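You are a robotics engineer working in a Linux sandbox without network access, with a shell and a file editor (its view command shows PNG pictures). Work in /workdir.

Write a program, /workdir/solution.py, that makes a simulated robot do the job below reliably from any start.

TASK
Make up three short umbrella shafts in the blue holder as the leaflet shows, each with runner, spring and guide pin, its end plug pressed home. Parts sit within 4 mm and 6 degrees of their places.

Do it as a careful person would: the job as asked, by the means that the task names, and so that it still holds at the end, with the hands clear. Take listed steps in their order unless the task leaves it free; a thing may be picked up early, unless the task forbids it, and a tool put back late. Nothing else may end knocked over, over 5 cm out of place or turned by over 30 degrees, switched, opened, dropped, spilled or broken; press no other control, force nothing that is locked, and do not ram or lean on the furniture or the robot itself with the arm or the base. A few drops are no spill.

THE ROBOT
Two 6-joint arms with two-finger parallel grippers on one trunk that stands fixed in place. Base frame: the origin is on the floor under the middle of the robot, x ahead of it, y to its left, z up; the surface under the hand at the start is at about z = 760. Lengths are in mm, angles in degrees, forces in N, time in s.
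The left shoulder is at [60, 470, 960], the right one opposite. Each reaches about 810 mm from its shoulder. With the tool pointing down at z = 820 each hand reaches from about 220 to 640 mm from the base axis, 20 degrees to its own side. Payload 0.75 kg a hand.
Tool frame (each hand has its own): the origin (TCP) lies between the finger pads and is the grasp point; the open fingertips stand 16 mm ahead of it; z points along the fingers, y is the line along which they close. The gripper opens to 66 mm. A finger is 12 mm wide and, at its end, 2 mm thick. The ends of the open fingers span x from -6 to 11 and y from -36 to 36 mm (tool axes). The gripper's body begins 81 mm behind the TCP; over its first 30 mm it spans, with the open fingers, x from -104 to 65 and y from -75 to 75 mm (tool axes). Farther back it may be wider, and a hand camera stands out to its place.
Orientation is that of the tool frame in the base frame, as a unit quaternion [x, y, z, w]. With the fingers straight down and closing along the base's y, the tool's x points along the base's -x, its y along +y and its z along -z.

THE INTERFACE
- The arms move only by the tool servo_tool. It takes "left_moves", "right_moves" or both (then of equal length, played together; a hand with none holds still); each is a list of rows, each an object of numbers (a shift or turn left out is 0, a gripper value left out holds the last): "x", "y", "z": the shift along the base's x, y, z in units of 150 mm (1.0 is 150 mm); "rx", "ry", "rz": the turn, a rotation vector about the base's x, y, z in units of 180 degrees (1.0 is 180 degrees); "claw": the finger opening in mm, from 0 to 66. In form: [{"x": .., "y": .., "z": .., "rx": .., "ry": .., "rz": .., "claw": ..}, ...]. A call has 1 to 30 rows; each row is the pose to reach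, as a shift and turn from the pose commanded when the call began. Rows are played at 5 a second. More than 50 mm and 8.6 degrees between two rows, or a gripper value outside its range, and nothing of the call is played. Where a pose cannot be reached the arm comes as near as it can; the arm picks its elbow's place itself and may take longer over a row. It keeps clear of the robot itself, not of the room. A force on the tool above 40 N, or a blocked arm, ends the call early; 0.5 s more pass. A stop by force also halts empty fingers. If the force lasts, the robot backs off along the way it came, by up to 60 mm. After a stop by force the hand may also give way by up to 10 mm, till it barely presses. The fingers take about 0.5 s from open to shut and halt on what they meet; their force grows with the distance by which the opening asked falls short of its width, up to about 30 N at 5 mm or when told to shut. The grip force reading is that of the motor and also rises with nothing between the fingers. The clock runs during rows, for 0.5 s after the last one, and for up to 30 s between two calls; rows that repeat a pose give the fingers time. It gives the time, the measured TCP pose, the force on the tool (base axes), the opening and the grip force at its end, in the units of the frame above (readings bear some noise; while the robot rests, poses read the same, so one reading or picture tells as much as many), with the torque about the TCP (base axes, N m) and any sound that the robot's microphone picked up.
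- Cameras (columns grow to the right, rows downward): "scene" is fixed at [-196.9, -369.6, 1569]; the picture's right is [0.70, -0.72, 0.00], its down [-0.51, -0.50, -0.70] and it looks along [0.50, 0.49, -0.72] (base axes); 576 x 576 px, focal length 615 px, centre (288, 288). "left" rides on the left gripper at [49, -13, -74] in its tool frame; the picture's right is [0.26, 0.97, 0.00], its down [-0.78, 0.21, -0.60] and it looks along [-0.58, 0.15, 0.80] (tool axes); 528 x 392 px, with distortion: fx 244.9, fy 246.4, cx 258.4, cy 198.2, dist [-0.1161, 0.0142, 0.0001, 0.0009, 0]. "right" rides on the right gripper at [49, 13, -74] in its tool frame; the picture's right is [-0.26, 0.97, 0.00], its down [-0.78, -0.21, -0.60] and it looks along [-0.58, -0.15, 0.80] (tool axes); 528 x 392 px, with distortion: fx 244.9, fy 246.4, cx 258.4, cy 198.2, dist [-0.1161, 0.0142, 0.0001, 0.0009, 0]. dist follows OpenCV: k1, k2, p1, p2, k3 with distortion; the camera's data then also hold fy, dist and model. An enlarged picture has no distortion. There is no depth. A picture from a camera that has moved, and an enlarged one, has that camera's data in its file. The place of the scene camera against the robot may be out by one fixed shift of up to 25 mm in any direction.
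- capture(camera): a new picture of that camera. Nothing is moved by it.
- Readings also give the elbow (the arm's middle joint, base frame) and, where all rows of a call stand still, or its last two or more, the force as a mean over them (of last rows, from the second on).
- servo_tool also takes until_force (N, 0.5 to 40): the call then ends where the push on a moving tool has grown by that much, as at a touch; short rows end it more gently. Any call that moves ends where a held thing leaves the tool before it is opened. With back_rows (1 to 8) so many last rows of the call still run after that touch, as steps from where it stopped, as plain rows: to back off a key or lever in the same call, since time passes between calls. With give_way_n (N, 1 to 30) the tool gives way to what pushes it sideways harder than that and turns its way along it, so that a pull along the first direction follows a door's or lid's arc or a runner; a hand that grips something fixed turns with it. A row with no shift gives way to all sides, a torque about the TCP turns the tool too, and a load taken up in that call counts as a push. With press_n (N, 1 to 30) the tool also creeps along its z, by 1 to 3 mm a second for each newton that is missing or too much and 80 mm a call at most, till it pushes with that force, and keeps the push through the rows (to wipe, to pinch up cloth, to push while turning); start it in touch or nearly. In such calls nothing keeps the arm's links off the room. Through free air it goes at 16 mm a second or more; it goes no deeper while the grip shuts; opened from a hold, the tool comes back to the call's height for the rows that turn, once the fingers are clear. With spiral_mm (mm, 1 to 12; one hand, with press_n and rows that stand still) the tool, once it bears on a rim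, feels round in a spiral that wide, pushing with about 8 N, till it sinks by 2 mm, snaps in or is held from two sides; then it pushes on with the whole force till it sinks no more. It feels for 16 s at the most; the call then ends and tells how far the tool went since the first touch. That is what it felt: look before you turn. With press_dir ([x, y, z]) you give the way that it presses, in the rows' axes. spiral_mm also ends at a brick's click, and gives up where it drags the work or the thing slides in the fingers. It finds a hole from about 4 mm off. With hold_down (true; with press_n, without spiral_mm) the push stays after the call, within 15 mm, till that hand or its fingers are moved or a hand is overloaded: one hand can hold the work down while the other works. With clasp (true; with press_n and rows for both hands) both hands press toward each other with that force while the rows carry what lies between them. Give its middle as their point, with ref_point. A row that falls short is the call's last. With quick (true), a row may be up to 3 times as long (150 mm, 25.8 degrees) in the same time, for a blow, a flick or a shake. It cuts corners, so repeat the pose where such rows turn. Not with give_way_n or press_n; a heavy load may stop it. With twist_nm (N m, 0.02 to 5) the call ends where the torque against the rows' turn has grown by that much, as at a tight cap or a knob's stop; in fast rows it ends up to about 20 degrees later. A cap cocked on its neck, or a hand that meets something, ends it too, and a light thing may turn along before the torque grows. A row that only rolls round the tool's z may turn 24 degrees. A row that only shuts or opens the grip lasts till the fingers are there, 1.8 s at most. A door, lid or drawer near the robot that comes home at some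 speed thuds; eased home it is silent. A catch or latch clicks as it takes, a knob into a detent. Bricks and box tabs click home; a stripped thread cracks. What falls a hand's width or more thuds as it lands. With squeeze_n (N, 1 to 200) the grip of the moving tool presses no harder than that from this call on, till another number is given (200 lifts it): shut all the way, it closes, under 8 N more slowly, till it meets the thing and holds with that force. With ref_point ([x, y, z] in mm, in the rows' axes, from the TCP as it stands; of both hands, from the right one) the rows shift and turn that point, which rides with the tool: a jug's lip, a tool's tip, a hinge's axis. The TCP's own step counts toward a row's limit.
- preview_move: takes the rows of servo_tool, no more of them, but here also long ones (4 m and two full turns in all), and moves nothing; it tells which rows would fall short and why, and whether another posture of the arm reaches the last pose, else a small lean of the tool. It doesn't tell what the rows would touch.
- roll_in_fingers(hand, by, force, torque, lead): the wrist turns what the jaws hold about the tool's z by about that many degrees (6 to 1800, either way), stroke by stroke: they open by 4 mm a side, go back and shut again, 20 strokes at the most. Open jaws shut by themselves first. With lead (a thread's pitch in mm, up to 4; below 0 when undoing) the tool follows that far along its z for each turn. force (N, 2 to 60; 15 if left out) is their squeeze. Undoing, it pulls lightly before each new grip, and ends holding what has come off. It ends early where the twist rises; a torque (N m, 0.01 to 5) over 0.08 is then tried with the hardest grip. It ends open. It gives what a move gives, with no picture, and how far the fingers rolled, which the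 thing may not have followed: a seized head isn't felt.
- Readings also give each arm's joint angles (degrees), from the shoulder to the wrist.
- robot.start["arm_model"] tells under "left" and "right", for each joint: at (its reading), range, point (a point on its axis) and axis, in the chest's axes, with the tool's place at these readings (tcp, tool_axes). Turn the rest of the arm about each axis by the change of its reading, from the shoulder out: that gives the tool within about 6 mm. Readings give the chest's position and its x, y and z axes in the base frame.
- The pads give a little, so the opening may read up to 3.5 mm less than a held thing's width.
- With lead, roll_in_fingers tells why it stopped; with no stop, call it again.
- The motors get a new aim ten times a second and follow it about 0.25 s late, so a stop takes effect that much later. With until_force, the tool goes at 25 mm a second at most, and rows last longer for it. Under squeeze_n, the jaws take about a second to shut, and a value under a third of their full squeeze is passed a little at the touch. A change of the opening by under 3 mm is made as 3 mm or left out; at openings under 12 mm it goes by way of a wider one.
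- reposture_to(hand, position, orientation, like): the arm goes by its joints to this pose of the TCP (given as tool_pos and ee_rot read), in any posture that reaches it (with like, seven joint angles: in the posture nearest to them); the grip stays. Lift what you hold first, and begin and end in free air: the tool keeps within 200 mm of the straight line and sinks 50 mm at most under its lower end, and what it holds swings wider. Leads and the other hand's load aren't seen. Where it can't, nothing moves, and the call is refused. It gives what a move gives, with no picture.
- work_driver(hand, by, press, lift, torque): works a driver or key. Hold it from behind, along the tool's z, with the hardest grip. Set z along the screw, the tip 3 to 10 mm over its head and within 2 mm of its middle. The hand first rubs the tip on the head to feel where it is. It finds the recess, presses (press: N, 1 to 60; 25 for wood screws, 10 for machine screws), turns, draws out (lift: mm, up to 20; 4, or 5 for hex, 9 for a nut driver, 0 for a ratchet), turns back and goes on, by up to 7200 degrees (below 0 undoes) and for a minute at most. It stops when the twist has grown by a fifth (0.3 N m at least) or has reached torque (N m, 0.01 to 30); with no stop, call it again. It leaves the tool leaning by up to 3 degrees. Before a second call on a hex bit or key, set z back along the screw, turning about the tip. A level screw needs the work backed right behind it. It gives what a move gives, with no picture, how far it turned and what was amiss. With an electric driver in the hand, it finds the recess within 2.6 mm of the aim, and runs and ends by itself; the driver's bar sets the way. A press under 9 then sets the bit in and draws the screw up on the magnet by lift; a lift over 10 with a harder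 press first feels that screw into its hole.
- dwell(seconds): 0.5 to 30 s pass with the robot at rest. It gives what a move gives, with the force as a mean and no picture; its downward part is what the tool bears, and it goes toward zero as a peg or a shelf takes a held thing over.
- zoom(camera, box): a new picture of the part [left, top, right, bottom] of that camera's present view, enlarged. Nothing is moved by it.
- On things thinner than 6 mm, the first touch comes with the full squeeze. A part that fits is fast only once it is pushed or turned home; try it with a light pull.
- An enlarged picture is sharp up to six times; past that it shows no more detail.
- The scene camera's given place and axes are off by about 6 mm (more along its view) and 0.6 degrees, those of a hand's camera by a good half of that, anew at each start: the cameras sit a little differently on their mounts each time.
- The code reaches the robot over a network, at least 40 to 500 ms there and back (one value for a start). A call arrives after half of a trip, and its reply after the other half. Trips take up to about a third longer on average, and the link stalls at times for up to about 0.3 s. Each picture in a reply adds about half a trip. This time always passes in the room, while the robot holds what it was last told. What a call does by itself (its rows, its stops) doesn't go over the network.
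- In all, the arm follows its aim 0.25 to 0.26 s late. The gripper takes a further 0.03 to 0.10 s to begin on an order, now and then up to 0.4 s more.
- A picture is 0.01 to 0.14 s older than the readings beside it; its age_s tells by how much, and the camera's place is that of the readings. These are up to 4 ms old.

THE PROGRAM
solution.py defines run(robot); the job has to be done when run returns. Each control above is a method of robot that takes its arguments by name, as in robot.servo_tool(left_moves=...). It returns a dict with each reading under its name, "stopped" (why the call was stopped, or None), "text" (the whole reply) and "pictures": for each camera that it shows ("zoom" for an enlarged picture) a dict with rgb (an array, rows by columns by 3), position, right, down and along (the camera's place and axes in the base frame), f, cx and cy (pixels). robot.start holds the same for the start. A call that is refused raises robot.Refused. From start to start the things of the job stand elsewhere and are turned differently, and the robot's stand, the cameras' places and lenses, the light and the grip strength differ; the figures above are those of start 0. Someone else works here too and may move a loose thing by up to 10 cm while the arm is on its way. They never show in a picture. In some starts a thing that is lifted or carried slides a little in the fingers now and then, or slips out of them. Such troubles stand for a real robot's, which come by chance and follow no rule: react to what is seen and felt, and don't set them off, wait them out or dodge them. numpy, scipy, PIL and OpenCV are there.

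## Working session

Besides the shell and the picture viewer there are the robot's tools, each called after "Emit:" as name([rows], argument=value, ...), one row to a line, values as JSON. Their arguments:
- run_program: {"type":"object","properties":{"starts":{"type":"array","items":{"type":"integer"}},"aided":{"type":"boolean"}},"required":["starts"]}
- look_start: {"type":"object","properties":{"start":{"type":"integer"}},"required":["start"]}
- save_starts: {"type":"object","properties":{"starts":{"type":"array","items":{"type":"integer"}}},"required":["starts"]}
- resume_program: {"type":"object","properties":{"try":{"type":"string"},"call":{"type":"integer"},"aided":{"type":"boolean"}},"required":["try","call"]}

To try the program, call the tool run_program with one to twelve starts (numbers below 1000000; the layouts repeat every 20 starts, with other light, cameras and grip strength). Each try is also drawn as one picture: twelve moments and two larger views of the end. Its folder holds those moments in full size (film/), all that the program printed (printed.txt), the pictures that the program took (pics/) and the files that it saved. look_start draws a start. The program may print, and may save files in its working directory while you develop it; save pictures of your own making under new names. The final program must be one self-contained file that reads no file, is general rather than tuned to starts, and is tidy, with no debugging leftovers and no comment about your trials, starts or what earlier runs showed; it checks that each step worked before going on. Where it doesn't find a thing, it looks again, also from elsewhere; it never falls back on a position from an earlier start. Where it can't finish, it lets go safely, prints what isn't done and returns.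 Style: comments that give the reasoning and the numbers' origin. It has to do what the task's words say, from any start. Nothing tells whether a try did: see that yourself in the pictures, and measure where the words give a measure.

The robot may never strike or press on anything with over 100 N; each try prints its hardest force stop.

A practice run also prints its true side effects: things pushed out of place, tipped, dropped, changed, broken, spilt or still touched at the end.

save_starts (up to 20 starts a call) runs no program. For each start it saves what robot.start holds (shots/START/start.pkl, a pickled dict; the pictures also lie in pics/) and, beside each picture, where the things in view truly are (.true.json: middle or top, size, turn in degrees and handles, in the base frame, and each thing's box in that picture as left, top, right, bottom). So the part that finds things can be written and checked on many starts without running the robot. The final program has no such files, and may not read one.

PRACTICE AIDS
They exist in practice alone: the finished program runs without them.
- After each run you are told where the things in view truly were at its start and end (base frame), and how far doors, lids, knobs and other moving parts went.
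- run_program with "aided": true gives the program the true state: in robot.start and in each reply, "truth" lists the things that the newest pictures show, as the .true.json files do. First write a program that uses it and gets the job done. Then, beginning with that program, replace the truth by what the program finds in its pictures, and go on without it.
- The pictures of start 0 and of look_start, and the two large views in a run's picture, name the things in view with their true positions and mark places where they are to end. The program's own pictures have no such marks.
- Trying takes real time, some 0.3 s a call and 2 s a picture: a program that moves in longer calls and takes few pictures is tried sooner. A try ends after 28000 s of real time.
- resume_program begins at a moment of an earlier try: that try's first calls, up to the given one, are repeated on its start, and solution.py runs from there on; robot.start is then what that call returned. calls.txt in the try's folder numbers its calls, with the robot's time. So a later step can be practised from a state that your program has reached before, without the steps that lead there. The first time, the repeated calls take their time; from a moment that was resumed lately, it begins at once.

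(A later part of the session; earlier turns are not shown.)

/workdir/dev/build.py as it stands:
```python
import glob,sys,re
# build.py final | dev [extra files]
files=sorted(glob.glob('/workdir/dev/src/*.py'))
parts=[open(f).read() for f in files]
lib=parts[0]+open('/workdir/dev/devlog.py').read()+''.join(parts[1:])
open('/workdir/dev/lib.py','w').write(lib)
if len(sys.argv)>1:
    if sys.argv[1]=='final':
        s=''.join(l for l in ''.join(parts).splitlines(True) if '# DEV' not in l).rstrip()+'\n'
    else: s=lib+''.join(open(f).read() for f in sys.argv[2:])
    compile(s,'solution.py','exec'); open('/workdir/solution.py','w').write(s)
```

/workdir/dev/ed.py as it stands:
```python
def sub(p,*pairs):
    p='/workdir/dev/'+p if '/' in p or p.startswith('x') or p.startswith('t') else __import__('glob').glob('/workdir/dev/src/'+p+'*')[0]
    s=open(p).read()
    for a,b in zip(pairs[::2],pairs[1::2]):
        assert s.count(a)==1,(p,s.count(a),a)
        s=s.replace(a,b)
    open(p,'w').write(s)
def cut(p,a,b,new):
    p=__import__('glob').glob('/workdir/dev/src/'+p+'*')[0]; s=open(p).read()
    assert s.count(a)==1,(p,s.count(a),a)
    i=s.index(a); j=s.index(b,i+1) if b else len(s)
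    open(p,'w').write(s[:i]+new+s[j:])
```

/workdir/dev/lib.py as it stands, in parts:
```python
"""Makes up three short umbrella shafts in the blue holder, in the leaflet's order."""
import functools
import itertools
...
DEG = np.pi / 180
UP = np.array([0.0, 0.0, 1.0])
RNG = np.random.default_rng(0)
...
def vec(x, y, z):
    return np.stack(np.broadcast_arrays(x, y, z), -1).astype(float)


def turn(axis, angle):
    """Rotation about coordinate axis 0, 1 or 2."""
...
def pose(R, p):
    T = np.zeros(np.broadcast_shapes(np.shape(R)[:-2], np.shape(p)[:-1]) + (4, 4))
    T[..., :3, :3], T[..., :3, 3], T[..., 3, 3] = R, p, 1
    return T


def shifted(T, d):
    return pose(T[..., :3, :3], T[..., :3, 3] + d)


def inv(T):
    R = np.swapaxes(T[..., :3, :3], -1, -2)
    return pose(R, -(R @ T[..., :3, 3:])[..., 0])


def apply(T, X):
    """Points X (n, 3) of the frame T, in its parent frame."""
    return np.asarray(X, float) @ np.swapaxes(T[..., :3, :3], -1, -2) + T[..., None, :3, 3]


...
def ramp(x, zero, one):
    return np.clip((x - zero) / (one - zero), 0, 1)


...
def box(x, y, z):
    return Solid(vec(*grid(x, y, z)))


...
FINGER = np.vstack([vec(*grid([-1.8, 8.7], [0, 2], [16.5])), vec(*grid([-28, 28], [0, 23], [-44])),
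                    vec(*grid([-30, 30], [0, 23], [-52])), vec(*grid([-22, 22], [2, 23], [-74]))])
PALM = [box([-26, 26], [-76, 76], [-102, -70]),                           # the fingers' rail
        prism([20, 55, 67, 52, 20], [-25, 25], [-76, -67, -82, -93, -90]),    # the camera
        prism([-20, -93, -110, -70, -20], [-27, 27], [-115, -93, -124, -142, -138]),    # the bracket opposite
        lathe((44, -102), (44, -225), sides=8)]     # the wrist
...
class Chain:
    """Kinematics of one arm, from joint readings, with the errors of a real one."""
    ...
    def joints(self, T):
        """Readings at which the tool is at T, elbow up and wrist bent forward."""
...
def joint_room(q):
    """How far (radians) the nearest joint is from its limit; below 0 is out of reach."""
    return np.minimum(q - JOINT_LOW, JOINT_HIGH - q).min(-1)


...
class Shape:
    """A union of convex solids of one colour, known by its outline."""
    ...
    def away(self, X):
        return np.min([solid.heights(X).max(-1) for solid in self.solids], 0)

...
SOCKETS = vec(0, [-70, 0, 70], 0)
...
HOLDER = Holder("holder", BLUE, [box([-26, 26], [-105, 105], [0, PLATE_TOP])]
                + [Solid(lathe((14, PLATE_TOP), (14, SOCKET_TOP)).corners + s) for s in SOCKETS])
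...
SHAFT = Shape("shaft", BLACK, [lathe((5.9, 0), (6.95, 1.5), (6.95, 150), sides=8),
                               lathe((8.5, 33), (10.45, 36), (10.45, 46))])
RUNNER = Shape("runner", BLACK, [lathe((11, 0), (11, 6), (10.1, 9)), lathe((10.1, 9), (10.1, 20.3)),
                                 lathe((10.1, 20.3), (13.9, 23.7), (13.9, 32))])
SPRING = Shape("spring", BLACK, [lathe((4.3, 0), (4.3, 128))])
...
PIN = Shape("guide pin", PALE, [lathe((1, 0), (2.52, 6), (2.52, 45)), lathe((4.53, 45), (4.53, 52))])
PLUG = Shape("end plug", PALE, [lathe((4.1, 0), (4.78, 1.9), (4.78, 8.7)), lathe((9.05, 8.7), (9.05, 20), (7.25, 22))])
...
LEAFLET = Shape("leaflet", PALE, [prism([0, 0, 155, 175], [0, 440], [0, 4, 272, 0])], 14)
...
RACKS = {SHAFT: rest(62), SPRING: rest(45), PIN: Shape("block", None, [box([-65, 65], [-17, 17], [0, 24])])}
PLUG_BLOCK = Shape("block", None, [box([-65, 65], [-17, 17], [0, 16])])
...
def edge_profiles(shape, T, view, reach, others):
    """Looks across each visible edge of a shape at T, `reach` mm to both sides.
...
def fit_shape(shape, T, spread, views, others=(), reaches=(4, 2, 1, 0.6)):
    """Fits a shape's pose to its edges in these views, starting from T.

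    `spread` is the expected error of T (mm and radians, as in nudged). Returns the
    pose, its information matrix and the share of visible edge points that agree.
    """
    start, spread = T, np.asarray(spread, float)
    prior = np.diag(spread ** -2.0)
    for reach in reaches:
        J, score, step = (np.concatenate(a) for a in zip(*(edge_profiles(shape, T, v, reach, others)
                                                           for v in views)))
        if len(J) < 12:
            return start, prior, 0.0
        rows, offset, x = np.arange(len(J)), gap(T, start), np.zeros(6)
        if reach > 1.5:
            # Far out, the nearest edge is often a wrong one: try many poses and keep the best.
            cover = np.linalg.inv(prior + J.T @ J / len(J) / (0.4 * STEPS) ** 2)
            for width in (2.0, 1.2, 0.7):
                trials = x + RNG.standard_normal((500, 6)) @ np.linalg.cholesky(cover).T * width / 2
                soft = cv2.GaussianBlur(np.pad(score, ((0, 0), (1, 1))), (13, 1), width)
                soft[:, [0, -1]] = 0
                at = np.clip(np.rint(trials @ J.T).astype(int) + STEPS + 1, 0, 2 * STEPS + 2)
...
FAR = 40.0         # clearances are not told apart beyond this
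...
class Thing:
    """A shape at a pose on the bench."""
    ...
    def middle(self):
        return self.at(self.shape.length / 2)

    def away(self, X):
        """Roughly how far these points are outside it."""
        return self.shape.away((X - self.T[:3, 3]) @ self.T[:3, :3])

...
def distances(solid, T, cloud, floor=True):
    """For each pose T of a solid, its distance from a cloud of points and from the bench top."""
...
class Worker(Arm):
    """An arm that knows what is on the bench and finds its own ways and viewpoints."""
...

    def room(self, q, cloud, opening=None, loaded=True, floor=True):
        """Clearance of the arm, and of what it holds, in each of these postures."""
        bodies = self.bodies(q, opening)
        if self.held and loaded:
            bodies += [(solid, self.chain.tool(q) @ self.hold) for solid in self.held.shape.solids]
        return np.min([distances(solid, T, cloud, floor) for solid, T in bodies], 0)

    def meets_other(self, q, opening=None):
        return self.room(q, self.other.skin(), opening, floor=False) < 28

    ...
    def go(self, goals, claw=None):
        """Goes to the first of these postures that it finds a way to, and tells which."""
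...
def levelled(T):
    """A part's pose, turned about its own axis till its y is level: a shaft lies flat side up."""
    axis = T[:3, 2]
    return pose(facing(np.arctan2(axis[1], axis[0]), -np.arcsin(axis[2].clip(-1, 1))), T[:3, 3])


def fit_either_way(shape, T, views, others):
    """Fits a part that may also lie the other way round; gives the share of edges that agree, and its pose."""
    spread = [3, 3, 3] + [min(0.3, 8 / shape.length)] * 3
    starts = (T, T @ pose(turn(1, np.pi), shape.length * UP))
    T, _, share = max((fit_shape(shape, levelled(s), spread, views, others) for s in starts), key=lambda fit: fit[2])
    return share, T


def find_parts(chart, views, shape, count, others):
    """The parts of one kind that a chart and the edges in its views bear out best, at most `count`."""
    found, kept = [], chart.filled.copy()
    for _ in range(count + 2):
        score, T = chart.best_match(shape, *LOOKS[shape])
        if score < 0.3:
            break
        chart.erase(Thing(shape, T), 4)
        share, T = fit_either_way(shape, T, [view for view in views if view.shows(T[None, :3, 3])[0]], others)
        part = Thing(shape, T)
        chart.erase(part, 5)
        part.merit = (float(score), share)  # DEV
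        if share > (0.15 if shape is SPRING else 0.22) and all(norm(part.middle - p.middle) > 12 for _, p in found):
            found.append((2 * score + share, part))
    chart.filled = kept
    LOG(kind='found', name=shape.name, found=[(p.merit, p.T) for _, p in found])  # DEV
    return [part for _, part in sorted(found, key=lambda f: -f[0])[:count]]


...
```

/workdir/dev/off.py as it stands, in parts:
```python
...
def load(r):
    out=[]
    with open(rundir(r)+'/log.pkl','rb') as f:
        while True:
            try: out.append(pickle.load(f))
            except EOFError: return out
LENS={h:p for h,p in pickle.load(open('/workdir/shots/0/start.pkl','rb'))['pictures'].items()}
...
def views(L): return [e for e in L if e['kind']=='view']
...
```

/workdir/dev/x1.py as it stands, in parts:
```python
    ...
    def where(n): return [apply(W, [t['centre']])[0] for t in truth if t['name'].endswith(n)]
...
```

```bash
cd /workdir/dev; python3 - <<'EOF'
from ed import *
sub('35','''        J, score, step = (np.concatenate(a) for a in zip(*(edge_profiles(shape, T, v, reach, others)
                                                           for v in views)))
        if len(J) < 12:
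            return start, prior, 0.0
''','''        profiles = [edge_profiles(shape, T, view, reach, others) for view in views]
        if sum(len(profile[0]) for profile in profiles) < 12:
            return start, prior, 0.0
        J, score, step = map(np.concatenate, zip(*profiles))
''')
cut('50','def fit_either_way','def find_parts','''def fit_either_way(shape, T, views, others):
    """Fits a part that may also lie the other way round or farther along its axis.
    Gives the share of its edges that agree, and its pose."""
    def fitted(start):
        T, _, share = fit_shape(shape, levelled(start), [3, 3, 3] + [min(0.3, 8 / shape.length)] * 3, views, others)
        return share, levelled(T)

    first = fitted(T)
    ways = [first[1]] + ([] if shape is SPRING else [first[1] @ end_for_end(shape)])
    slides = (-12, -6, 0, 6, 12) if shape.length > 100 else (-4, 0, 4)
    return max([first] + [fitted(shifted(way, way[:3, 2] * s)) for way in ways for s in slides], key=lambda fit: fit[0])


''')
sub('50','def fit_either_way','''def end_for_end(shape):
    return pose(turn(1, np.pi), shape.length * UP)


def fit_either_way''')
sub('40','''    def room(self, q, cloud, opening=None, loaded=True, floor=True):
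        """Clearance of the arm, and of what it holds, in each of these postures."""
        bodies = self.bodies(q, opening)
        if self.held and loaded:''','''    def room(self, q, cloud, opening=None, floor=True):
        """Clearance of the arm, and of what it holds, in each of these postures."""
        bodies = self.bodies(q, opening)
        if self.held:''','''    def meets_other(''','''    def close_room(self, q, opening, *ignored):
        """Clearance in close work, where the fingers may come nearer to things than the rest of the arm."""
        cloud, bodies = self.cloud(*ignored), self.bodies(q, opening)
        rooms = [distances(solid, T, cloud) - (5 if k < len(bodies) - 2 else 0) for k, (solid, T) in enumerate(bodies)]
        # A fingertip is thin enough to pass between the cloud's points.
        tips = apply(bodies[-1][1], np.vstack([(FINGER[:4] + [0, opening / 2, 0]) * [1, s, 1] for s in (-1, 1)]))
        return np.min(rooms + [t.away(tips).min(1) for t in self.things if t is not self.held and t not in ignored], 0)

    def meets_other(''')
open('src/55_grasp.py','w').write('''# ------------------------------------------------------------------ grasps
# A hold is a part's pose in the tool frame. Its slant is the angle by which the
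# hand dips while the part is upright, and leans while the part lies flat.
Grip = collections.namedtuple("Grip", "low high width slant depth")
# Where along a part the pads go, its width there, the best slant, and how far it is led onto or
# into its place before it is let go. Long parts are taken near their centre of mass.
GRIPS = {SHAFT: Grip(58, 74, 12.9, 35, 27), RUNNER: Grip(23.7, 32, 27.8, 50, 102),
         SPRING: Grip(58, 74, 8.6, 35, 54), PIN: Grip(45, 52, 9.1, 50, 43), PLUG: Grip(8.7, 20, 18.1, 45, 7)}
LIFT = 34.0      # straight up, which draws a pin 14 mm clear of its block
APPROACH = 18.0  # above its place, a part is handed over from free to close moves


def holds(shape, slant, point):
    """Holds with the middle of the part's grip at this point of the tool, and how firm each is (up to 1)."""
    grip = GRIPS[shape]
    H = pose(turn(1, -np.pi / 2 - slant), point) @ pose(np.eye(3), -(grip.low + grip.high) / 2 * UP)
    x, _, z = np.moveaxis(apply(H, vec(0, 0, np.linspace(grip.low, grip.high, 9))), -1, 0)
    back = 16.5 - z    # the pad widens from the fingertip as FINGER has it
    within = np.min([back, 0.92 * (x + 1.8 + 0.43 * back), 0.95 * (8.7 + 0.32 * back - x)], 0)
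    return H, ramp(within, 0.7, 3.5).mean(-1)


def cheapest(arm, paths, cost, opening, ignored, least, ample):
    """Adds to the cost of each path (tool poses) for tight joints and tight room; infinite where it fails."""
    q = arm.chain.joints(paths)
    slack = joint_room(q).min(1)
    # A nearly straight wrist shakes more.
    cost = cost + ramp(slack, 8 * DEG, 0) + 0.5 * ramp(q[..., 4].min(1), 55 * DEG, 20 * DEG)
    cost[(slack < 1.5 * DEG) | (np.abs(np.diff(q, axis=1)).max((1, 2)) > 1)] = np.inf
    total, order = np.full(len(cost), np.inf), np.argsort(cost)
    for batch in np.array_split(order, len(order) // 30 + 1):
        batch = batch[cost[batch] < total.min()]
        room = np.full(len(batch), FAR)
        for k in range(paths.shape[1]):
            batch, room = batch[room > least], room[room > least]
            if len(batch):
                room = np.minimum(room, arm.close_room(q[batch, k], opening, *ignored))
        total[batch] = np.where(room > least, cost[batch] + 2 * ramp(room, ample, least) ** 2, np.inf)
    return total


def placing(arm, part, hold, mouth, depth, ignored):
    """The cost and the best upright pose, its lower end at the mouth, from which a part so held is led down."""
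    P = pose(turn(2, np.arange(-180, 180, 4) * DEG), mouth)
    paths = shifted((P @ inv(hold))[:, None], vec(0, 0, np.linspace(-depth, APPROACH, 5)))
    cost = cheapest(arm, paths, np.zeros(len(P)), GRIPS[part.shape].width + 10, [part] + ignored, 3, 16)
    return cost.min(), P[cost.argmin()]


def reaching(arm, part, T, extra):
    """Costs of coming straight down to these tool poses, with the jaws so much wider than the part."""
    paths = shifted(T[:, None], vec(0, 0, [0, LIFT / 3, LIFT]))
    hand = np.vstack([FINGER] + [solid.corners for solid in PALM])
    return paths, np.where(apply(T, hand)[..., 2].min(1) > 0.5, extra, np.inf)


def grasping(arm, part, slants, slant_costs):
    """The cost, tool pose and opening of the best grasp with one of these slants."""
    n, grip = 12000, GRIPS[part.shape]
    pick = RNG.integers(len(slants), size=n)
    H, firm = holds(part.shape, slants[pick], vec(RNG.uniform(-2, 9, n), 0, RNG.uniform(7, 16, n)))
    if abs(part.T[2, 2]) > 0.7:
        about, awry = RNG.uniform(-np.pi, np.pi, n), 0
    else:    # the pads close nearly level, and on a shaft's flats
        awry = RNG.normal(0, 0.2, n) * RNG.integers(2, size=n) * (0.3 if part.shape is SHAFT else 1)
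        about = np.pi * RNG.integers(2, size=n) + awry
    ends = np.array([np.eye(4), end_for_end(SPRING)])[RNG.integers(2 if part.shape is SPRING else 1, size=n)]
    T = part.T @ ends @ pose(turn(2, about), np.zeros(3)) @ inv(H)
    paths, cost = reaching(arm, part, T, np.where(firm > 0.35, slant_costs[pick] + 3 * (1 - firm) + 2 * np.abs(awry), np.inf))
    options = []
    for spare, dear in ((10, 0), (6, 0.6)):
        total = cheapest(arm, paths, cost + dear, grip.width + spare, [part], 0.6, 4)
        best = total.argmin()
        options.append((total[best], T[best], H[best], grip.width + spare))
    return min(options, key=lambda option: option[0])


def direct_grasp(arm, part, mouth, ignored):
    """The best grasp with which this arm can also lead the part into the mouth."""
    grip, slants = GRIPS[part.shape], np.radians([15, 22, 28, 34, 40, 46, 54, 62, 70, 78])
    costs = np.array([placing(arm, part, H, mouth, grip.depth, ignored)[0] for H in holds(part.shape, slants, [4, 0, 11])[0]])
    costs += ((slants / DEG - grip.slant) / 20) ** 2
    able = np.isfinite(costs)
    return grasping(arm, part, slants[able], costs[able]) if able.any() else (np.inf,)


''')
sub('00','import functools','import collections\nimport functools')
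EOF
cat >> off.py <<'EOF'
def offarms(L,things):
    A=[]
    for side in ('left','right'):
        a=Worker.__new__(Worker); c=[e for e in L if e['kind']=='calib' and e['side']==side][-1]; v=[e for e in views(L) if e['side']==side][-1]
        a.side=side; a.sign=1 if side=='right' else -1; a.chain=Chain(c['shoulder'],c['errors']); a.mount=v['mount']; a.lens=LENS[side]; a.things=things; a.held=a.hold=None; a.opening=66; a.q=np.radians([a.sign*15,-20,105,0,70,0]); A.append(a)
    A[0].other,A[1].other=A[::-1]; return A
SHAPES=[HOLDER,LEAFLET,SHAFT,RUNNER,SPRING,PIN,PLUG,PLUG_BLOCK]+list(RACKS.values())
def offthings(r): return [Thing([s for s in SHAPES if s.name==n and np.allclose(s.corners,c,atol=1.5)][0],T) for n,c,T in pickle.load(open(f'/tmp/things_{r}.pkl','rb'))]
EOF
python3 t7.py 14_20 14_21 14_22 7_3 14_24 14_25 > /tmp/o1 & python3 t7.py 14_26 14_27 14_28 14_30 14_31 7_12 > /tmp/o2; wait;  cat /tmp/o1 /tmp/o2 | grep -o 'e \[[^]]*\]\|[0-9]*s$' | tr '\n' ' '
cat > t8.py <<'EOF'
from off import *
for r in sys.argv[1:]:
    th=offthings(r); th.append(Thing(Shape('pile',None,[box([60,400],[-600,-20],[0,45])],15),np.eye(4))); A=offarms(load(r),th); t=time.time(); out=r+' '+str(-(A[0].chain.base[:2,3]+A[1].chain.base[:2,3])//2+[60,0]); stand=[]
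    for shape in GRIPS:
        out+='\n  %6s'%shape.name[-6:]
        for p in [p for p in th if p.shape is shape and p not in stand]:
            out+=' |%4d,%4d'%tuple(p.middle[:2])
            for a in A:
                if abs(p.middle[1])>150 and a.sign*p.middle[1]>0: continue
                out+=' '+a.side[0].upper()
                for k in (0,2):
                    g=direct_grasp(a,p,SOCKETS[k]+UP*(36 if shape is SHAFT else 158),stand[k:k+1])
                    out+=' -' if not np.isfinite(g[0]) else ' %.1f@%d'%(g[0],round(np.arctan2(-g[2][2,2],-g[2][0,2])/DEG))
        if shape is SHAFT:
            stand=[p for p in th if p.shape is SHAFT]
            for p,s in zip(stand,SOCKETS): p.T=pose(np.eye(3),s+8*UP)
    print(out,'%.0fs'%(time.time()-t))
EOF
python3 t8.py 14_21 14_22 14_24 14_26 > /tmp/o1 & python3 t8.py 14_27 14_30 14_31 7_12 > /tmp/o2; wait; cat /tmp/o1 /tmp/o2
```

```text
e [0 1 2] e [ 1  3 44] e [4 2 2] e [7 5 5] e [6 7 6] 52s e [1 0 1] e [4 1 3] e [3 3 3] e [5 6 5] e [5 4 5] 61s e [1 0 1] e [2 2 1] e [2 1 2] e [4 4 3] e [2 3 3] 55s e [2 1 2] e [2 2 2] e [7 2 2] e [2 2 7] e [2 1 2] 53s e [2 0 1] e [0 1 1] e [1 1 0] e [1 1 1] e [0 1 1] 48s e [1 0 0] e [2 3 4] e [7 4 4] e [4 5 4] e [4 4 5] 43s e [1 0 0] e [3 2 3] e [3 3 4] e [2 3 1] e [4 3 3] 48s e [5 1 0] e [3 2 3] e [2 2 3] e [4 5 4] e [4 5 5] 53s e [1 0 1] e [0 0 0] e [2 2 1] e [0 1 1] e [2 2 1] 52s e [1 0 0] e [1 0 1] e [1 2 7] e [3 3 3] e [3 4 3] 44s e [0 1 1] e [4 3 4] e [3 5 4] e [6 6 5] e [6 7 7] 53s e [1 0 0] e [2 2 5] e [4 3 3] e [8 8 8] e [ 6  6 11] 52s 
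Still running in the background as job /tmp/bash_jobs.1000/9af7ed3b47c5 (pid 3314).
```

```bash
cat /tmp/bash_jobs.1000/9af7ed3b47c5/rc 2>/dev/null; cat /tmp/o1 /tmp/o2 | head -150; ps aux | grep python | head; cd /workdir/dev; wc -l src/* *.py
```

```text
agent     3364  0.0  0.0   4320  2636 ?        S    09:44   0:00 grep python
    20 src/00_head.py
    91 src/10_geom.py
    84 src/15_solid.py
   235 src/20_arm.py
    83 src/30_view.py
    73 src/32_shapes.py
    24 src/33_parts.py
    93 src/35_fit.py
   171 src/40_plan.py
    80 src/45_calib.py
   157 src/50_chart.py
    86 src/55_grasp.py
    13 a1.py
     8 a2.py
     6 a3.py
    36 a4.py
     7 a5.py
    92 base0.py
    11 build.py
    21 devlog.py
    25 e1.py
    31 e2.py
    12 ed.py
    88 fit0.py
    24 fit1.py
  1218 lib.py
    64 off.py
    27 t1.py
     8 t2.py
    24 t3.py
    54 t4.py
    21 t5.py
     5 t6.py
    23 t7.py
    17 t8.py
    69 x1.py
    26 x2.py
    22 x3.py
    19 x4.py
  3168 total
```

```bash
cd /workdir/dev; cat src/00_head* src/10_geom* src/15_solid* src/20_arm*
```

```text
"""Makes up three short umbrella shafts in the blue holder, in the leaflet's order."""
import collections
import functools
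import itertools

import cv2
import numpy as np
from scipy.optimize import least_squares
from scipy.spatial import ConvexHull
from scipy.spatial.transform import Rotation

DEG = np.pi / 180
UP = np.array([0.0, 0.0, 1.0])
RNG = np.random.default_rng(0)


class Trouble(Exception):
    """A step did not work; the caller may look again and retry."""


# ---------------------------------------------------------------- geometry
# Poses are 4x4 matrices. Most helpers take stacks of them, so that thousands
# of candidate poses can be weighed at once.

def norm(v):
    return np.linalg.norm(v, axis=-1)


def unit(v):
    return v / np.maximum(norm(v), 1e-9)[..., None]


def vec(x, y, z):
    return np.stack(np.broadcast_arrays(x, y, z), -1).astype(float)


def turn(axis, angle):
    """Rotation about coordinate axis 0, 1 or 2."""
    R = np.zeros(np.shape(angle) + (3, 3))
    i, j = (axis + 1) % 3, (axis + 2) % 3
    R[..., axis, axis] = 1
    R[..., i, i] = R[..., j, j] = np.cos(angle)
    R[..., j, i] = np.sin(angle)
    R[..., i, j] = -np.sin(angle)
    return R


def rot(v):
    return Rotation.from_rotvec(v).as_matrix()


def rotvec(R):
    return Rotation.from_matrix(R).as_rotvec()


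def pose(R, p):
    T = np.zeros(np.broadcast_shapes(np.shape(R)[:-2], np.shape(p)[:-1]) + (4, 4))
    T[..., :3, :3], T[..., :3, 3], T[..., 3, 3] = R, p, 1
    return T


def shifted(T, d):
    return pose(T[..., :3, :3], T[..., :3, 3] + d)


def inv(T):
    R = np.swapaxes(T[..., :3, :3], -1, -2)
    return pose(R, -(R @ T[..., :3, 3:])[..., 0])


def apply(T, X):
    """Points X (n, 3) of the frame T, in its parent frame."""
    return np.asarray(X, float) @ np.swapaxes(T[..., :3, :3], -1, -2) + T[..., None, :3, 3]


def nudged(T, x):
    """T shifted by x[:3] and turned about its own origin by x[3:]."""
    return pose(rot(x[..., 3:]) @ T[..., :3, :3], T[..., :3, 3] + x[..., :3])


def gap(A, B):
    """The x for which nudged(B, x) is A."""
    return np.concatenate([A[..., :3, 3] - B[..., :3, 3],
                           rotvec(A[..., :3, :3] @ np.swapaxes(B[..., :3, :3], -1, -2))], -1)


def swing(a, b):
    """Rotation vector of the shortest turn from direction a to direction b."""
    c = np.cross(a, b)
    return unit(c) * np.arctan2(norm(c), np.sum(a * b, -1))[..., None]


def facing(heading, dip, spin=0.0):
    """Axes whose z has this compass heading and dips so far below the horizon.
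    With no spin, x (a hand's camera side) is the underside."""
    return turn(2, heading) @ turn(1, np.pi / 2 + dip) @ turn(2, spin)


def ramp(x, zero, one):
    return np.clip((x - zero) / (one - zero), 0, 1)


def circle(radius, count):
    a = (np.arange(count) + 0.5) * 2 * np.pi / count
    return radius * vec(np.cos(a), np.sin(a), 0)


def grid(*axes):
    return [a.ravel() for a in np.meshgrid(*axes, indexing="ij")]


# ------------------------------------------------------------------ solids

class Solid:
    """A convex body: to keep clear of, to hide things from a camera, and to be seen in outline."""

    def __init__(self, points):
        self.hull = ConvexHull(points)
        self.corners = self.hull.points[self.hull.vertices]
        self.faces = np.unique(self.hull.equations.round(4), axis=0).astype(np.float32)
        self.middle = (self.corners.min(0) + self.corners.max(0)) / 2
        self.radius = norm(self.corners - self.middle).max()

    def heights(self, X):
        """How far points are outside each face."""
        return X.astype(np.float32) @ self.faces[:, :3].T + self.faces[:, 3]

    def crossed(self, X, eye):
        """Which lines from X to the eye pass through the body."""
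        X, eye = np.broadcast_arrays(X, eye)
        near = norm(np.cross(self.middle - X, unit(eye - X))) < self.radius
        a, b = self.heights(X[near]), self.heights(eye[near])
        t = a / np.where(a == b, 1e-9, a - b)
        near[near] = (np.where(a > 0, t, 0).max(1) < np.where(b > 0, t, 1).min(1)) & ~np.any((a > 0) & (b > 0), 1)
        return near

    def outline(self, eye, spacing):
        """Points on the outline that this eye sees, their tangents and their outward directions."""
        front = self.hull.equations @ np.r_[eye, 1] > 0
        face, k = np.nonzero(front[:, None] & ~front[self.hull.neighbors])
        a, b = (self.hull.points[self.hull.simplices[face, (k + i) % 3]] for i in (1, 2))
        reached = np.cumsum(norm(b - a))
        s = np.arange(spacing / 2, reached.max(initial=0), spacing)
        edge = np.searchsorted(reached, s)
        tangent = unit(b - a)[edge]
        X = b[edge] - tangent * (reached[edge] - s)[:, None]
        outward = unit(np.cross(tangent, eye - X))
        return X, tangent, outward * np.sign(np.sum(outward * (X - self.middle), 1))[:, None]

    @functools.cache
    def skin(self, spacing):
        """Points all over the surface."""
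        points = [self.corners]
        for triangle in self.hull.points[self.hull.simplices]:
            n = int(1.5 * norm(triangle - np.roll(triangle, 1, 0)).max() / spacing) + 1
            i, j = np.triu_indices(n + 1)
            points.append(vec(i, j - i, n - j) @ triangle / n)
        points = np.concatenate(points)
        return points[np.unique(np.floor(points / spacing), axis=0, return_index=True)[1]]


def box(x, y, z):
    return Solid(vec(*grid(x, y, z)))


def prism(x, y, z):
    """An outline in x and z, drawn out along y."""
    return Solid(np.vstack([vec(x, side, z) for side in y]))


def lathe(*profile, sides=24):
    """A solid round the z axis through these (radius, z)."""
    return Solid(np.vstack([circle(r, sides) + z * UP for r, z in profile]))


# The hand in the tool frame, and the forearm from the wrist's centre, as the
# other hand's camera shows them. A finger's y counts outward from its pad.
FINGER = np.vstack([vec(*grid([-1.8, 8.7], [0, 2], [16.5])), vec(*grid([-28, 28], [0, 23], [-44])),
                    vec(*grid([-30, 30], [0, 23], [-52])), vec(*grid([-22, 22], [2, 23], [-74]))])
PALM = [box([-26, 26], [-76, 76], [-102, -70]),                           # the fingers' rail
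        prism([20, 55, 67, 52, 20], [-25, 25], [-76, -67, -82, -93, -90]),    # the camera
        prism([-20, -93, -110, -70, -20], [-27, 27], [-115, -93, -124, -142, -138]),    # the bracket opposite
        lathe((44, -102), (44, -225), sides=8)]     # the wrist
FOREARM_BODY = box([-32, 32], [-36, 36], [-320, 25])


@functools.cache
def fingers(opening):
    return [Solid((FINGER + [0, opening / 2, 0]) * [1, s, 1]) for s in (-1, 1)]


def behind_fingers(X, eye, opening):
    return np.any([finger.crossed(X, eye) for finger in fingers(round(opening))], 0)


# -------------------------------------------------------------------- arms
# Joints: waist, shoulder, elbow, forearm roll, wrist pitch, hand spin. Lengths
# and the upper arm's crank are those of robot.start["arm_model"].
UPPER_ARM, FOREARM, HAND, CRANK = 305.85, 300.0, 199.7, 11.227 * DEG
# Inside the true ranges, and away from a straight elbow (11 degrees) and a
# straight wrist (0), near which servo_tool cannot follow rows accurately.
JOINT_LOW = np.array([-120, -60, 44, -150, 22, -168]) * DEG
JOINT_HIGH = np.array([120, 64, 150, 150, 120, 168]) * DEG
JOINT_LEVER = np.array([600, 600, 450, 150, 200, 70])   # mm of hand travel per radian
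SHAKE = np.radians([0.12, 0.12, 0.18, 0.2, 0.15, 0.22])    # scatter of a repeated move


def weight_torques(q):
    """Rough torque (N m) that the arm's own weight puts on each joint."""
    fore, roll, pitch = q[..., 1] + q[..., 2], q[..., 3], q[..., 4]
    s, c = np.sin(fore), np.cos(fore)
    elbow = 3.7 * s + 0.7 * (c * np.cos(roll) * np.sin(pitch) + s * np.cos(pitch))
    return np.stack([0 * s, 5.85 * np.sin(q[..., 1] + CRANK) + elbow, elbow,
                     -0.7 * s * np.sin(roll) * np.sin(pitch),
                     0.7 * (s * np.cos(roll) * np.cos(pitch) + c * np.sin(pitch)), 0 * s], -1)


class Chain:
    """Kinematics of one arm, from joint readings, with the errors of a real one."""
    # Expected size of each error: shoulder's place, lean of the stand, joint
    # zeros, bending per N m, link lengths, camera's seat on the hand.
    SPREAD = np.r_[[60, 60, 6], [0.1 * DEG] * 2, np.array([3, 0.7, 0.7, 3, 3, 3]) * DEG,
                   np.array([1e-3, 0.05, 0.1, 0.4, 0.4, 1e-3]) * DEG, [0.7] * 2,
                   [3] * 3, [0.4 * DEG] * 3]

    def __init__(self, shoulder, errors=np.zeros(len(SPREAD))):
        self.errors = errors
        self.base = pose(rot(np.r_[errors[3:5], 0]), shoulder + errors[:3])
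        self.zero, self.bend = errors[5:11], errors[11:17]
        self.upper, self.fore = UPPER_ARM + errors[17], FOREARM + errors[18]
        self.seat = errors[19:]

    def links(self, q):
        """Poses of the forearm (at the wrist's centre) and of the tool."""
        q = q + self.zero + self.bend * weight_torques(q)
        waist = self.base[:3, :3] @ turn(2, q[..., 0])
        elbow = self.base[:3, 3] + (waist @ turn(1, q[..., 1] + CRANK))[..., 2] * self.upper
        fore = waist @ turn(1, q[..., 1] + q[..., 2]) @ turn(2, q[..., 3])
        wrist = elbow + fore[..., 2] * self.fore
        R = fore @ turn(1, q[..., 4]) @ turn(2, q[..., 5])
        return pose(fore, wrist), pose(R, wrist + R[..., 2] * HAND)

    def tool(self, q):
        return self.links(q)[1]

    def joints(self, T):
        """Readings at which the tool is at T, elbow up and wrist bent forward."""
        T = inv(self.base) @ T
        w = T[..., :3, 3] - T[..., :3, 2] * HAND
        d, u, f = norm(w), self.upper, self.fore
        waist, slope = np.arctan2(w[..., 1], w[..., 0]), np.arccos(w[..., 2] / d)
        shoulder = slope - np.arccos(np.clip((u * u + d * d - f * f) / (2 * u * d), -1, 1)) - CRANK
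        fore = slope + np.arccos(np.clip((f * f + d * d - u * u) / (2 * f * d), -1, 1))
        M = np.swapaxes(turn(2, waist) @ turn(1, fore), -1, -2) @ T[..., :3, :3]
        q = np.stack([waist, shoulder, fore - shoulder, np.arctan2(M[..., 1, 2], M[..., 0, 2]),
                      np.arccos(np.clip(M[..., 2, 2], -1, 1)),
                      np.arctan2(M[..., 2, 1], -M[..., 2, 0])], -1) - self.zero
        return q - self.bend * weight_torques(q - self.bend * weight_torques(q))


def joint_room(q):
    """How far (radians) the nearest joint is from its limit; below 0 is out of reach."""
    return np.minimum(q - JOINT_LOW, JOINT_HIGH - q).min(-1)


class Arm:
    """One arm: its readings, its calibration and moves that allow for its friction.

    A joint stays put until its command has crossed a dead band, and then trails it
    by half that band plus its sag. A Kalman filter learns this lag from every move.
    Any move also shakes all joints by about 1 mm at the hand, so the command of a
    joint that is to stay put is kept in the middle of its band.
    """
    # The lag's terms: the commanded pose's unknown offset (shift, turn), then for each joint its
    # sag per N m, its half band, the band's growth per N m, and a rest that varies with posture.
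    LAG = np.r_[np.zeros(6), np.radians([[0, -0.14, -0.14, -0.5, -0.5, 0], [0.17, 0.28, 0.2, 0.2, 0.15, 0.2],
                                         [0, 0.07, 0.07, 0.2, 0.2, 0], [0] * 6]).ravel()]
    LAG_SPREAD = np.r_[[4] * 3, [0.6 * DEG] * 3,
                       np.radians([[0, 0.02, 0.03, 0.2, 0.2, 0], [0.04, 0.12, 0.1, 0.03, 0.04, 0.03],
                                   [0, 0.02, 0.02, 0.08, 0.08, 0], [0.05] * 6]).ravel()]

    def __init__(self, robot, side):
        self.robot, self.side, self.other = robot, side, None
        self.sign = 1 if side == "right" else -1    # the left arm's axial joints count the other way
        start = robot.start
        shoulder = np.array([60.0, -470 * self.sign, 960])
        self.nominal = Chain(shoulder)
        self.read(start)
        self.mount = inv(self.nominal.tool(self.q)) @ camera_pose(start["pictures"][side])
        self.lens = start["pictures"][side]
        # Until the holder is seen, the bench frame is put in the middle of both arms' reach.
        self.shoulder = shoulder - [430, 0, 760]
        self.chain = Chain(self.shoulder)
        self.sightings = []
        self.lag, self.lag_cover = self.LAG.copy(), np.diag(self.LAG_SPREAD ** 2)
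        self.lose_command()
        self.claw = 66.0
        self.held = self.hold = None    # the part in the fingers, and its pose in the tool frame

    def read(self, reply):
        """Joint angles come rounded to 0.1 degree (1 mm at the hand); the tool's pose refines them."""
        a = np.radians(reply[self.side + "_joint angles"])
        q = np.delete(a, 2) * [self.sign, 1, 1, self.sign, 1, self.sign]
        T = pose(Rotation.from_quat(reply[self.side + "_ee_rot"]).as_matrix(), reply[self.side + "_tool_pos"])
        here = self.nominal.tool(q)
        noise = np.r_[[0.05] * 3, [0.035 * DEG] * 3]
        J = (gap(self.nominal.tool(q + 1e-5 * np.eye(6)), here) / 1e-5 / noise).T
        self.q = q + np.linalg.solve(J.T @ J + np.eye(6) / (0.03 * DEG) ** 2, J.T @ (gap(T, here) / noise))
        self.opening = reply[self.side + "_opening"]
        self.force = np.array(reply[self.side + "_force"])

    @property
    def T(self):
        return self.chain.tool(self.q)

    @property
    def camera(self):
        """The camera's pose in the tool frame."""
        return nudged(self.mount, self.chain.seat)

    def calibrate(self):
        """Fits the chain's errors to all sightings of the holder."""
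        q, seen, weight = (np.array(a) for a in zip(*self.sightings))

        def misfit(x):
            chain = Chain(self.shoulder, x * Chain.SPREAD)
            off = gap(chain.tool(q) @ nudged(self.mount, chain.seat) @ seen, np.eye(4))
            return np.r_[(weight @ off[..., None]).ravel(), x]

        best = least_squares(misfit, self.chain.errors / Chain.SPREAD, loss="soft_l1", f_scale=3)
        self.chain = Chain(self.shoulder, best.x * Chain.SPREAD)
        self.knowledge = best.jac.T @ best.jac
        return norm(best.fun[:6 * len(q)].reshape(-1, 6))

    def lose_command(self):
        """At the start and after a stop, the commanded pose is only known to lie near the read one."""
        self.lag[:6] = self.lag_cover[:6] = self.lag_cover[:, :6] = 0
        self.lag_cover[:6, :6] = np.diag(self.LAG_SPREAD[:6] ** 2)
        self.aim = self.q + self.lag_terms(self.q, np.zeros(6)) @ self.lag

    def lag_terms(self, q, way):
        T, load = self.nominal.tool(q), weight_torques(q)
        per_nudge = np.linalg.inv(gap(self.nominal.tool(q + 1e-5 * np.eye(6)), T).T / 1e-5)
        return np.c_[per_nudge[:, :3], per_nudge[:, 3:] @ T[:3, :3],
                     np.diag(load), np.diag(way), np.diag(way * np.abs(load)), np.eye(6)]

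    def learn_lag(self, start, path, aim, way):
        travel = norm((self.q - start) * JOINT_LEVER)
        self.lag_cover[-6:, -6:] += np.eye(6) * ((0.005 + min(travel / 5000, 0.04)) * DEG) ** 2
        last = np.diff(np.vstack([start, path])[-4:], axis=0)
        brisk = norm(last * JOINT_LEVER).max() > 9    # the arm then comes to rest less predictably
        driven = np.abs(last.sum(0)) > 2 * SHAKE
        H = self.lag_terms(self.q, way)[driven]
        noise = np.diag(SHAKE[driven] * (2 if brisk else 1.2)) ** 2
        gain = self.lag_cover @ H.T @ np.linalg.inv(H @ self.lag_cover @ H.T + noise)
        self.lag += gain @ ((aim - self.q)[driven] - H @ self.lag)
        self.lag_cover -= gain @ H @ self.lag_cover

    def follow(self, path, claw=None, touching=False, **options):
        """Moves through these joint readings, one row each. False if the robot cut it short."""
        self.claw = self.claw if claw is None else float(claw)
        start = self.q
        ways = np.sign(np.diff(np.vstack([start, path]), axis=0).round(5))
        aims = [self.aim] + [q + self.lag_terms(q, way) @ self.lag for q, way in zip(path, ways)]
        aims += [aims[-1]] * 2 + [path[-1] + self.lag_terms(path[-1], np.zeros(6)) @ self.lag]    # arrive, slacken
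        self.aim, poses = aims[-1], self.nominal.tool(np.array(aims))
        for first in range(0, len(poses) - 1, 30):
            steps = gap(poses[first + 1:first + 31], poses[first]) / ([150] * 3 + [np.pi] * 3)
            rows = [dict(zip(("x", "y", "z", "rx", "ry", "rz"), s), claw=self.claw) for s in steps.tolist()]
            reply = self.robot.servo_tool(**{self.side + "_moves": rows}, **options)
            self.read(reply)
            self.other.read(reply)
            LOGMOVE(self, start, path, steps, reply, touching)  # DEV
            if reply["stopped"] or "out of reach" in reply["text"]:
                print('STOP', reply['stopped'], [l for l in reply['text'].splitlines() if 'reach' in l])  # DEV
                self.lose_command()
                return False
        if not touching:
            self.learn_lag(start, path, aims[-2], ways[-1])
        return True

    def sweep(self, *postures, claw=None):
        """Goes through these postures on straight lines in joint space, easing in and out."""
        path = []
        for a, b in zip((self.q,) + postures, postures):
            for n in itertools.count(2):
                leg = a + (b - a) * (0.5 - 0.5 * np.cos(np.linspace(0, np.pi, n + 1)))[:, None]
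                T = self.nominal.tool(leg)
                step = gap(T[1:], T[:-1])
                # A row may be 50 mm and 8.6 degrees; the rest is kept for the dead bands.
                if (norm(step[:, :3]).max() < 32 and norm(step[:, 3:]).max() < 6.3 * DEG
                        and np.abs(np.diff(leg, axis=0)).max() < 9 * DEG):
                    break
            path.extend(leg[1:])
        return self.follow(path, claw)

    def line_to(self, T, step):
        off = gap(T, self.T)
        n = int(max(norm(off[:3]) / step, norm(off[3:]) / (3 * DEG))) + 1
        return self.chain.joints(nudged(self.T, off * np.linspace(0, 1, n + 1)[1:, None]))

    def glide(self, T, step=5.0, **options):
        """Moves the tool to T on a straight line, so many mm a row."""
        return self.follow(self.line_to(T, step), **options)

    def best_step(self, T, point, tolerance):
        """How far a point of the tool frame is from where T has it, in tolerances (as in
        nudged), and the joint step that mends this best with the least shaking."""
        carried = pose(np.eye(3), point)
        choices = np.array(list(itertools.product((0.0, 1.0), repeat=6)))[1:]
        off = gap(T @ carried, self.T @ carried) / tolerance
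        J = (gap(self.chain.tool(self.q + 1e-5 * np.eye(6)) @ carried, self.T @ carried) / tolerance).T / 1e-5
        used, dear = J * choices[:, None], (0.6 / DEG) ** 2    # a degree of any joint weighs 0.6 tolerances
        steps = np.linalg.solve(used.mT @ used + dear * np.eye(6), (off @ used)[..., None])[..., 0]
        cost = np.sum((steps @ J.T - off) ** 2 + dear * steps ** 2 + choices * (0.1 + SHAKE ** 2 * np.sum(J ** 2, 0)), 1)
        return norm(off), steps[cost.argmin()]

    def settle(self, T, point, tolerance, tries=14):
        """Nudges single joints until that point is within its tolerances; tells whether it is."""
        balked = np.zeros(6)
        for _ in range(tries):
            off, step = self.best_step(T, point, tolerance)
            if off < 1:
                return True
            before = self.q
            self.follow([before + step + np.sign(step) * balked * SHAKE / 2])
            balked = np.where(np.abs(self.q - before) > SHAKE / 3, 0, balked + (step != 0))
        return self.best_step(T, point, tolerance)[0] < 1
```

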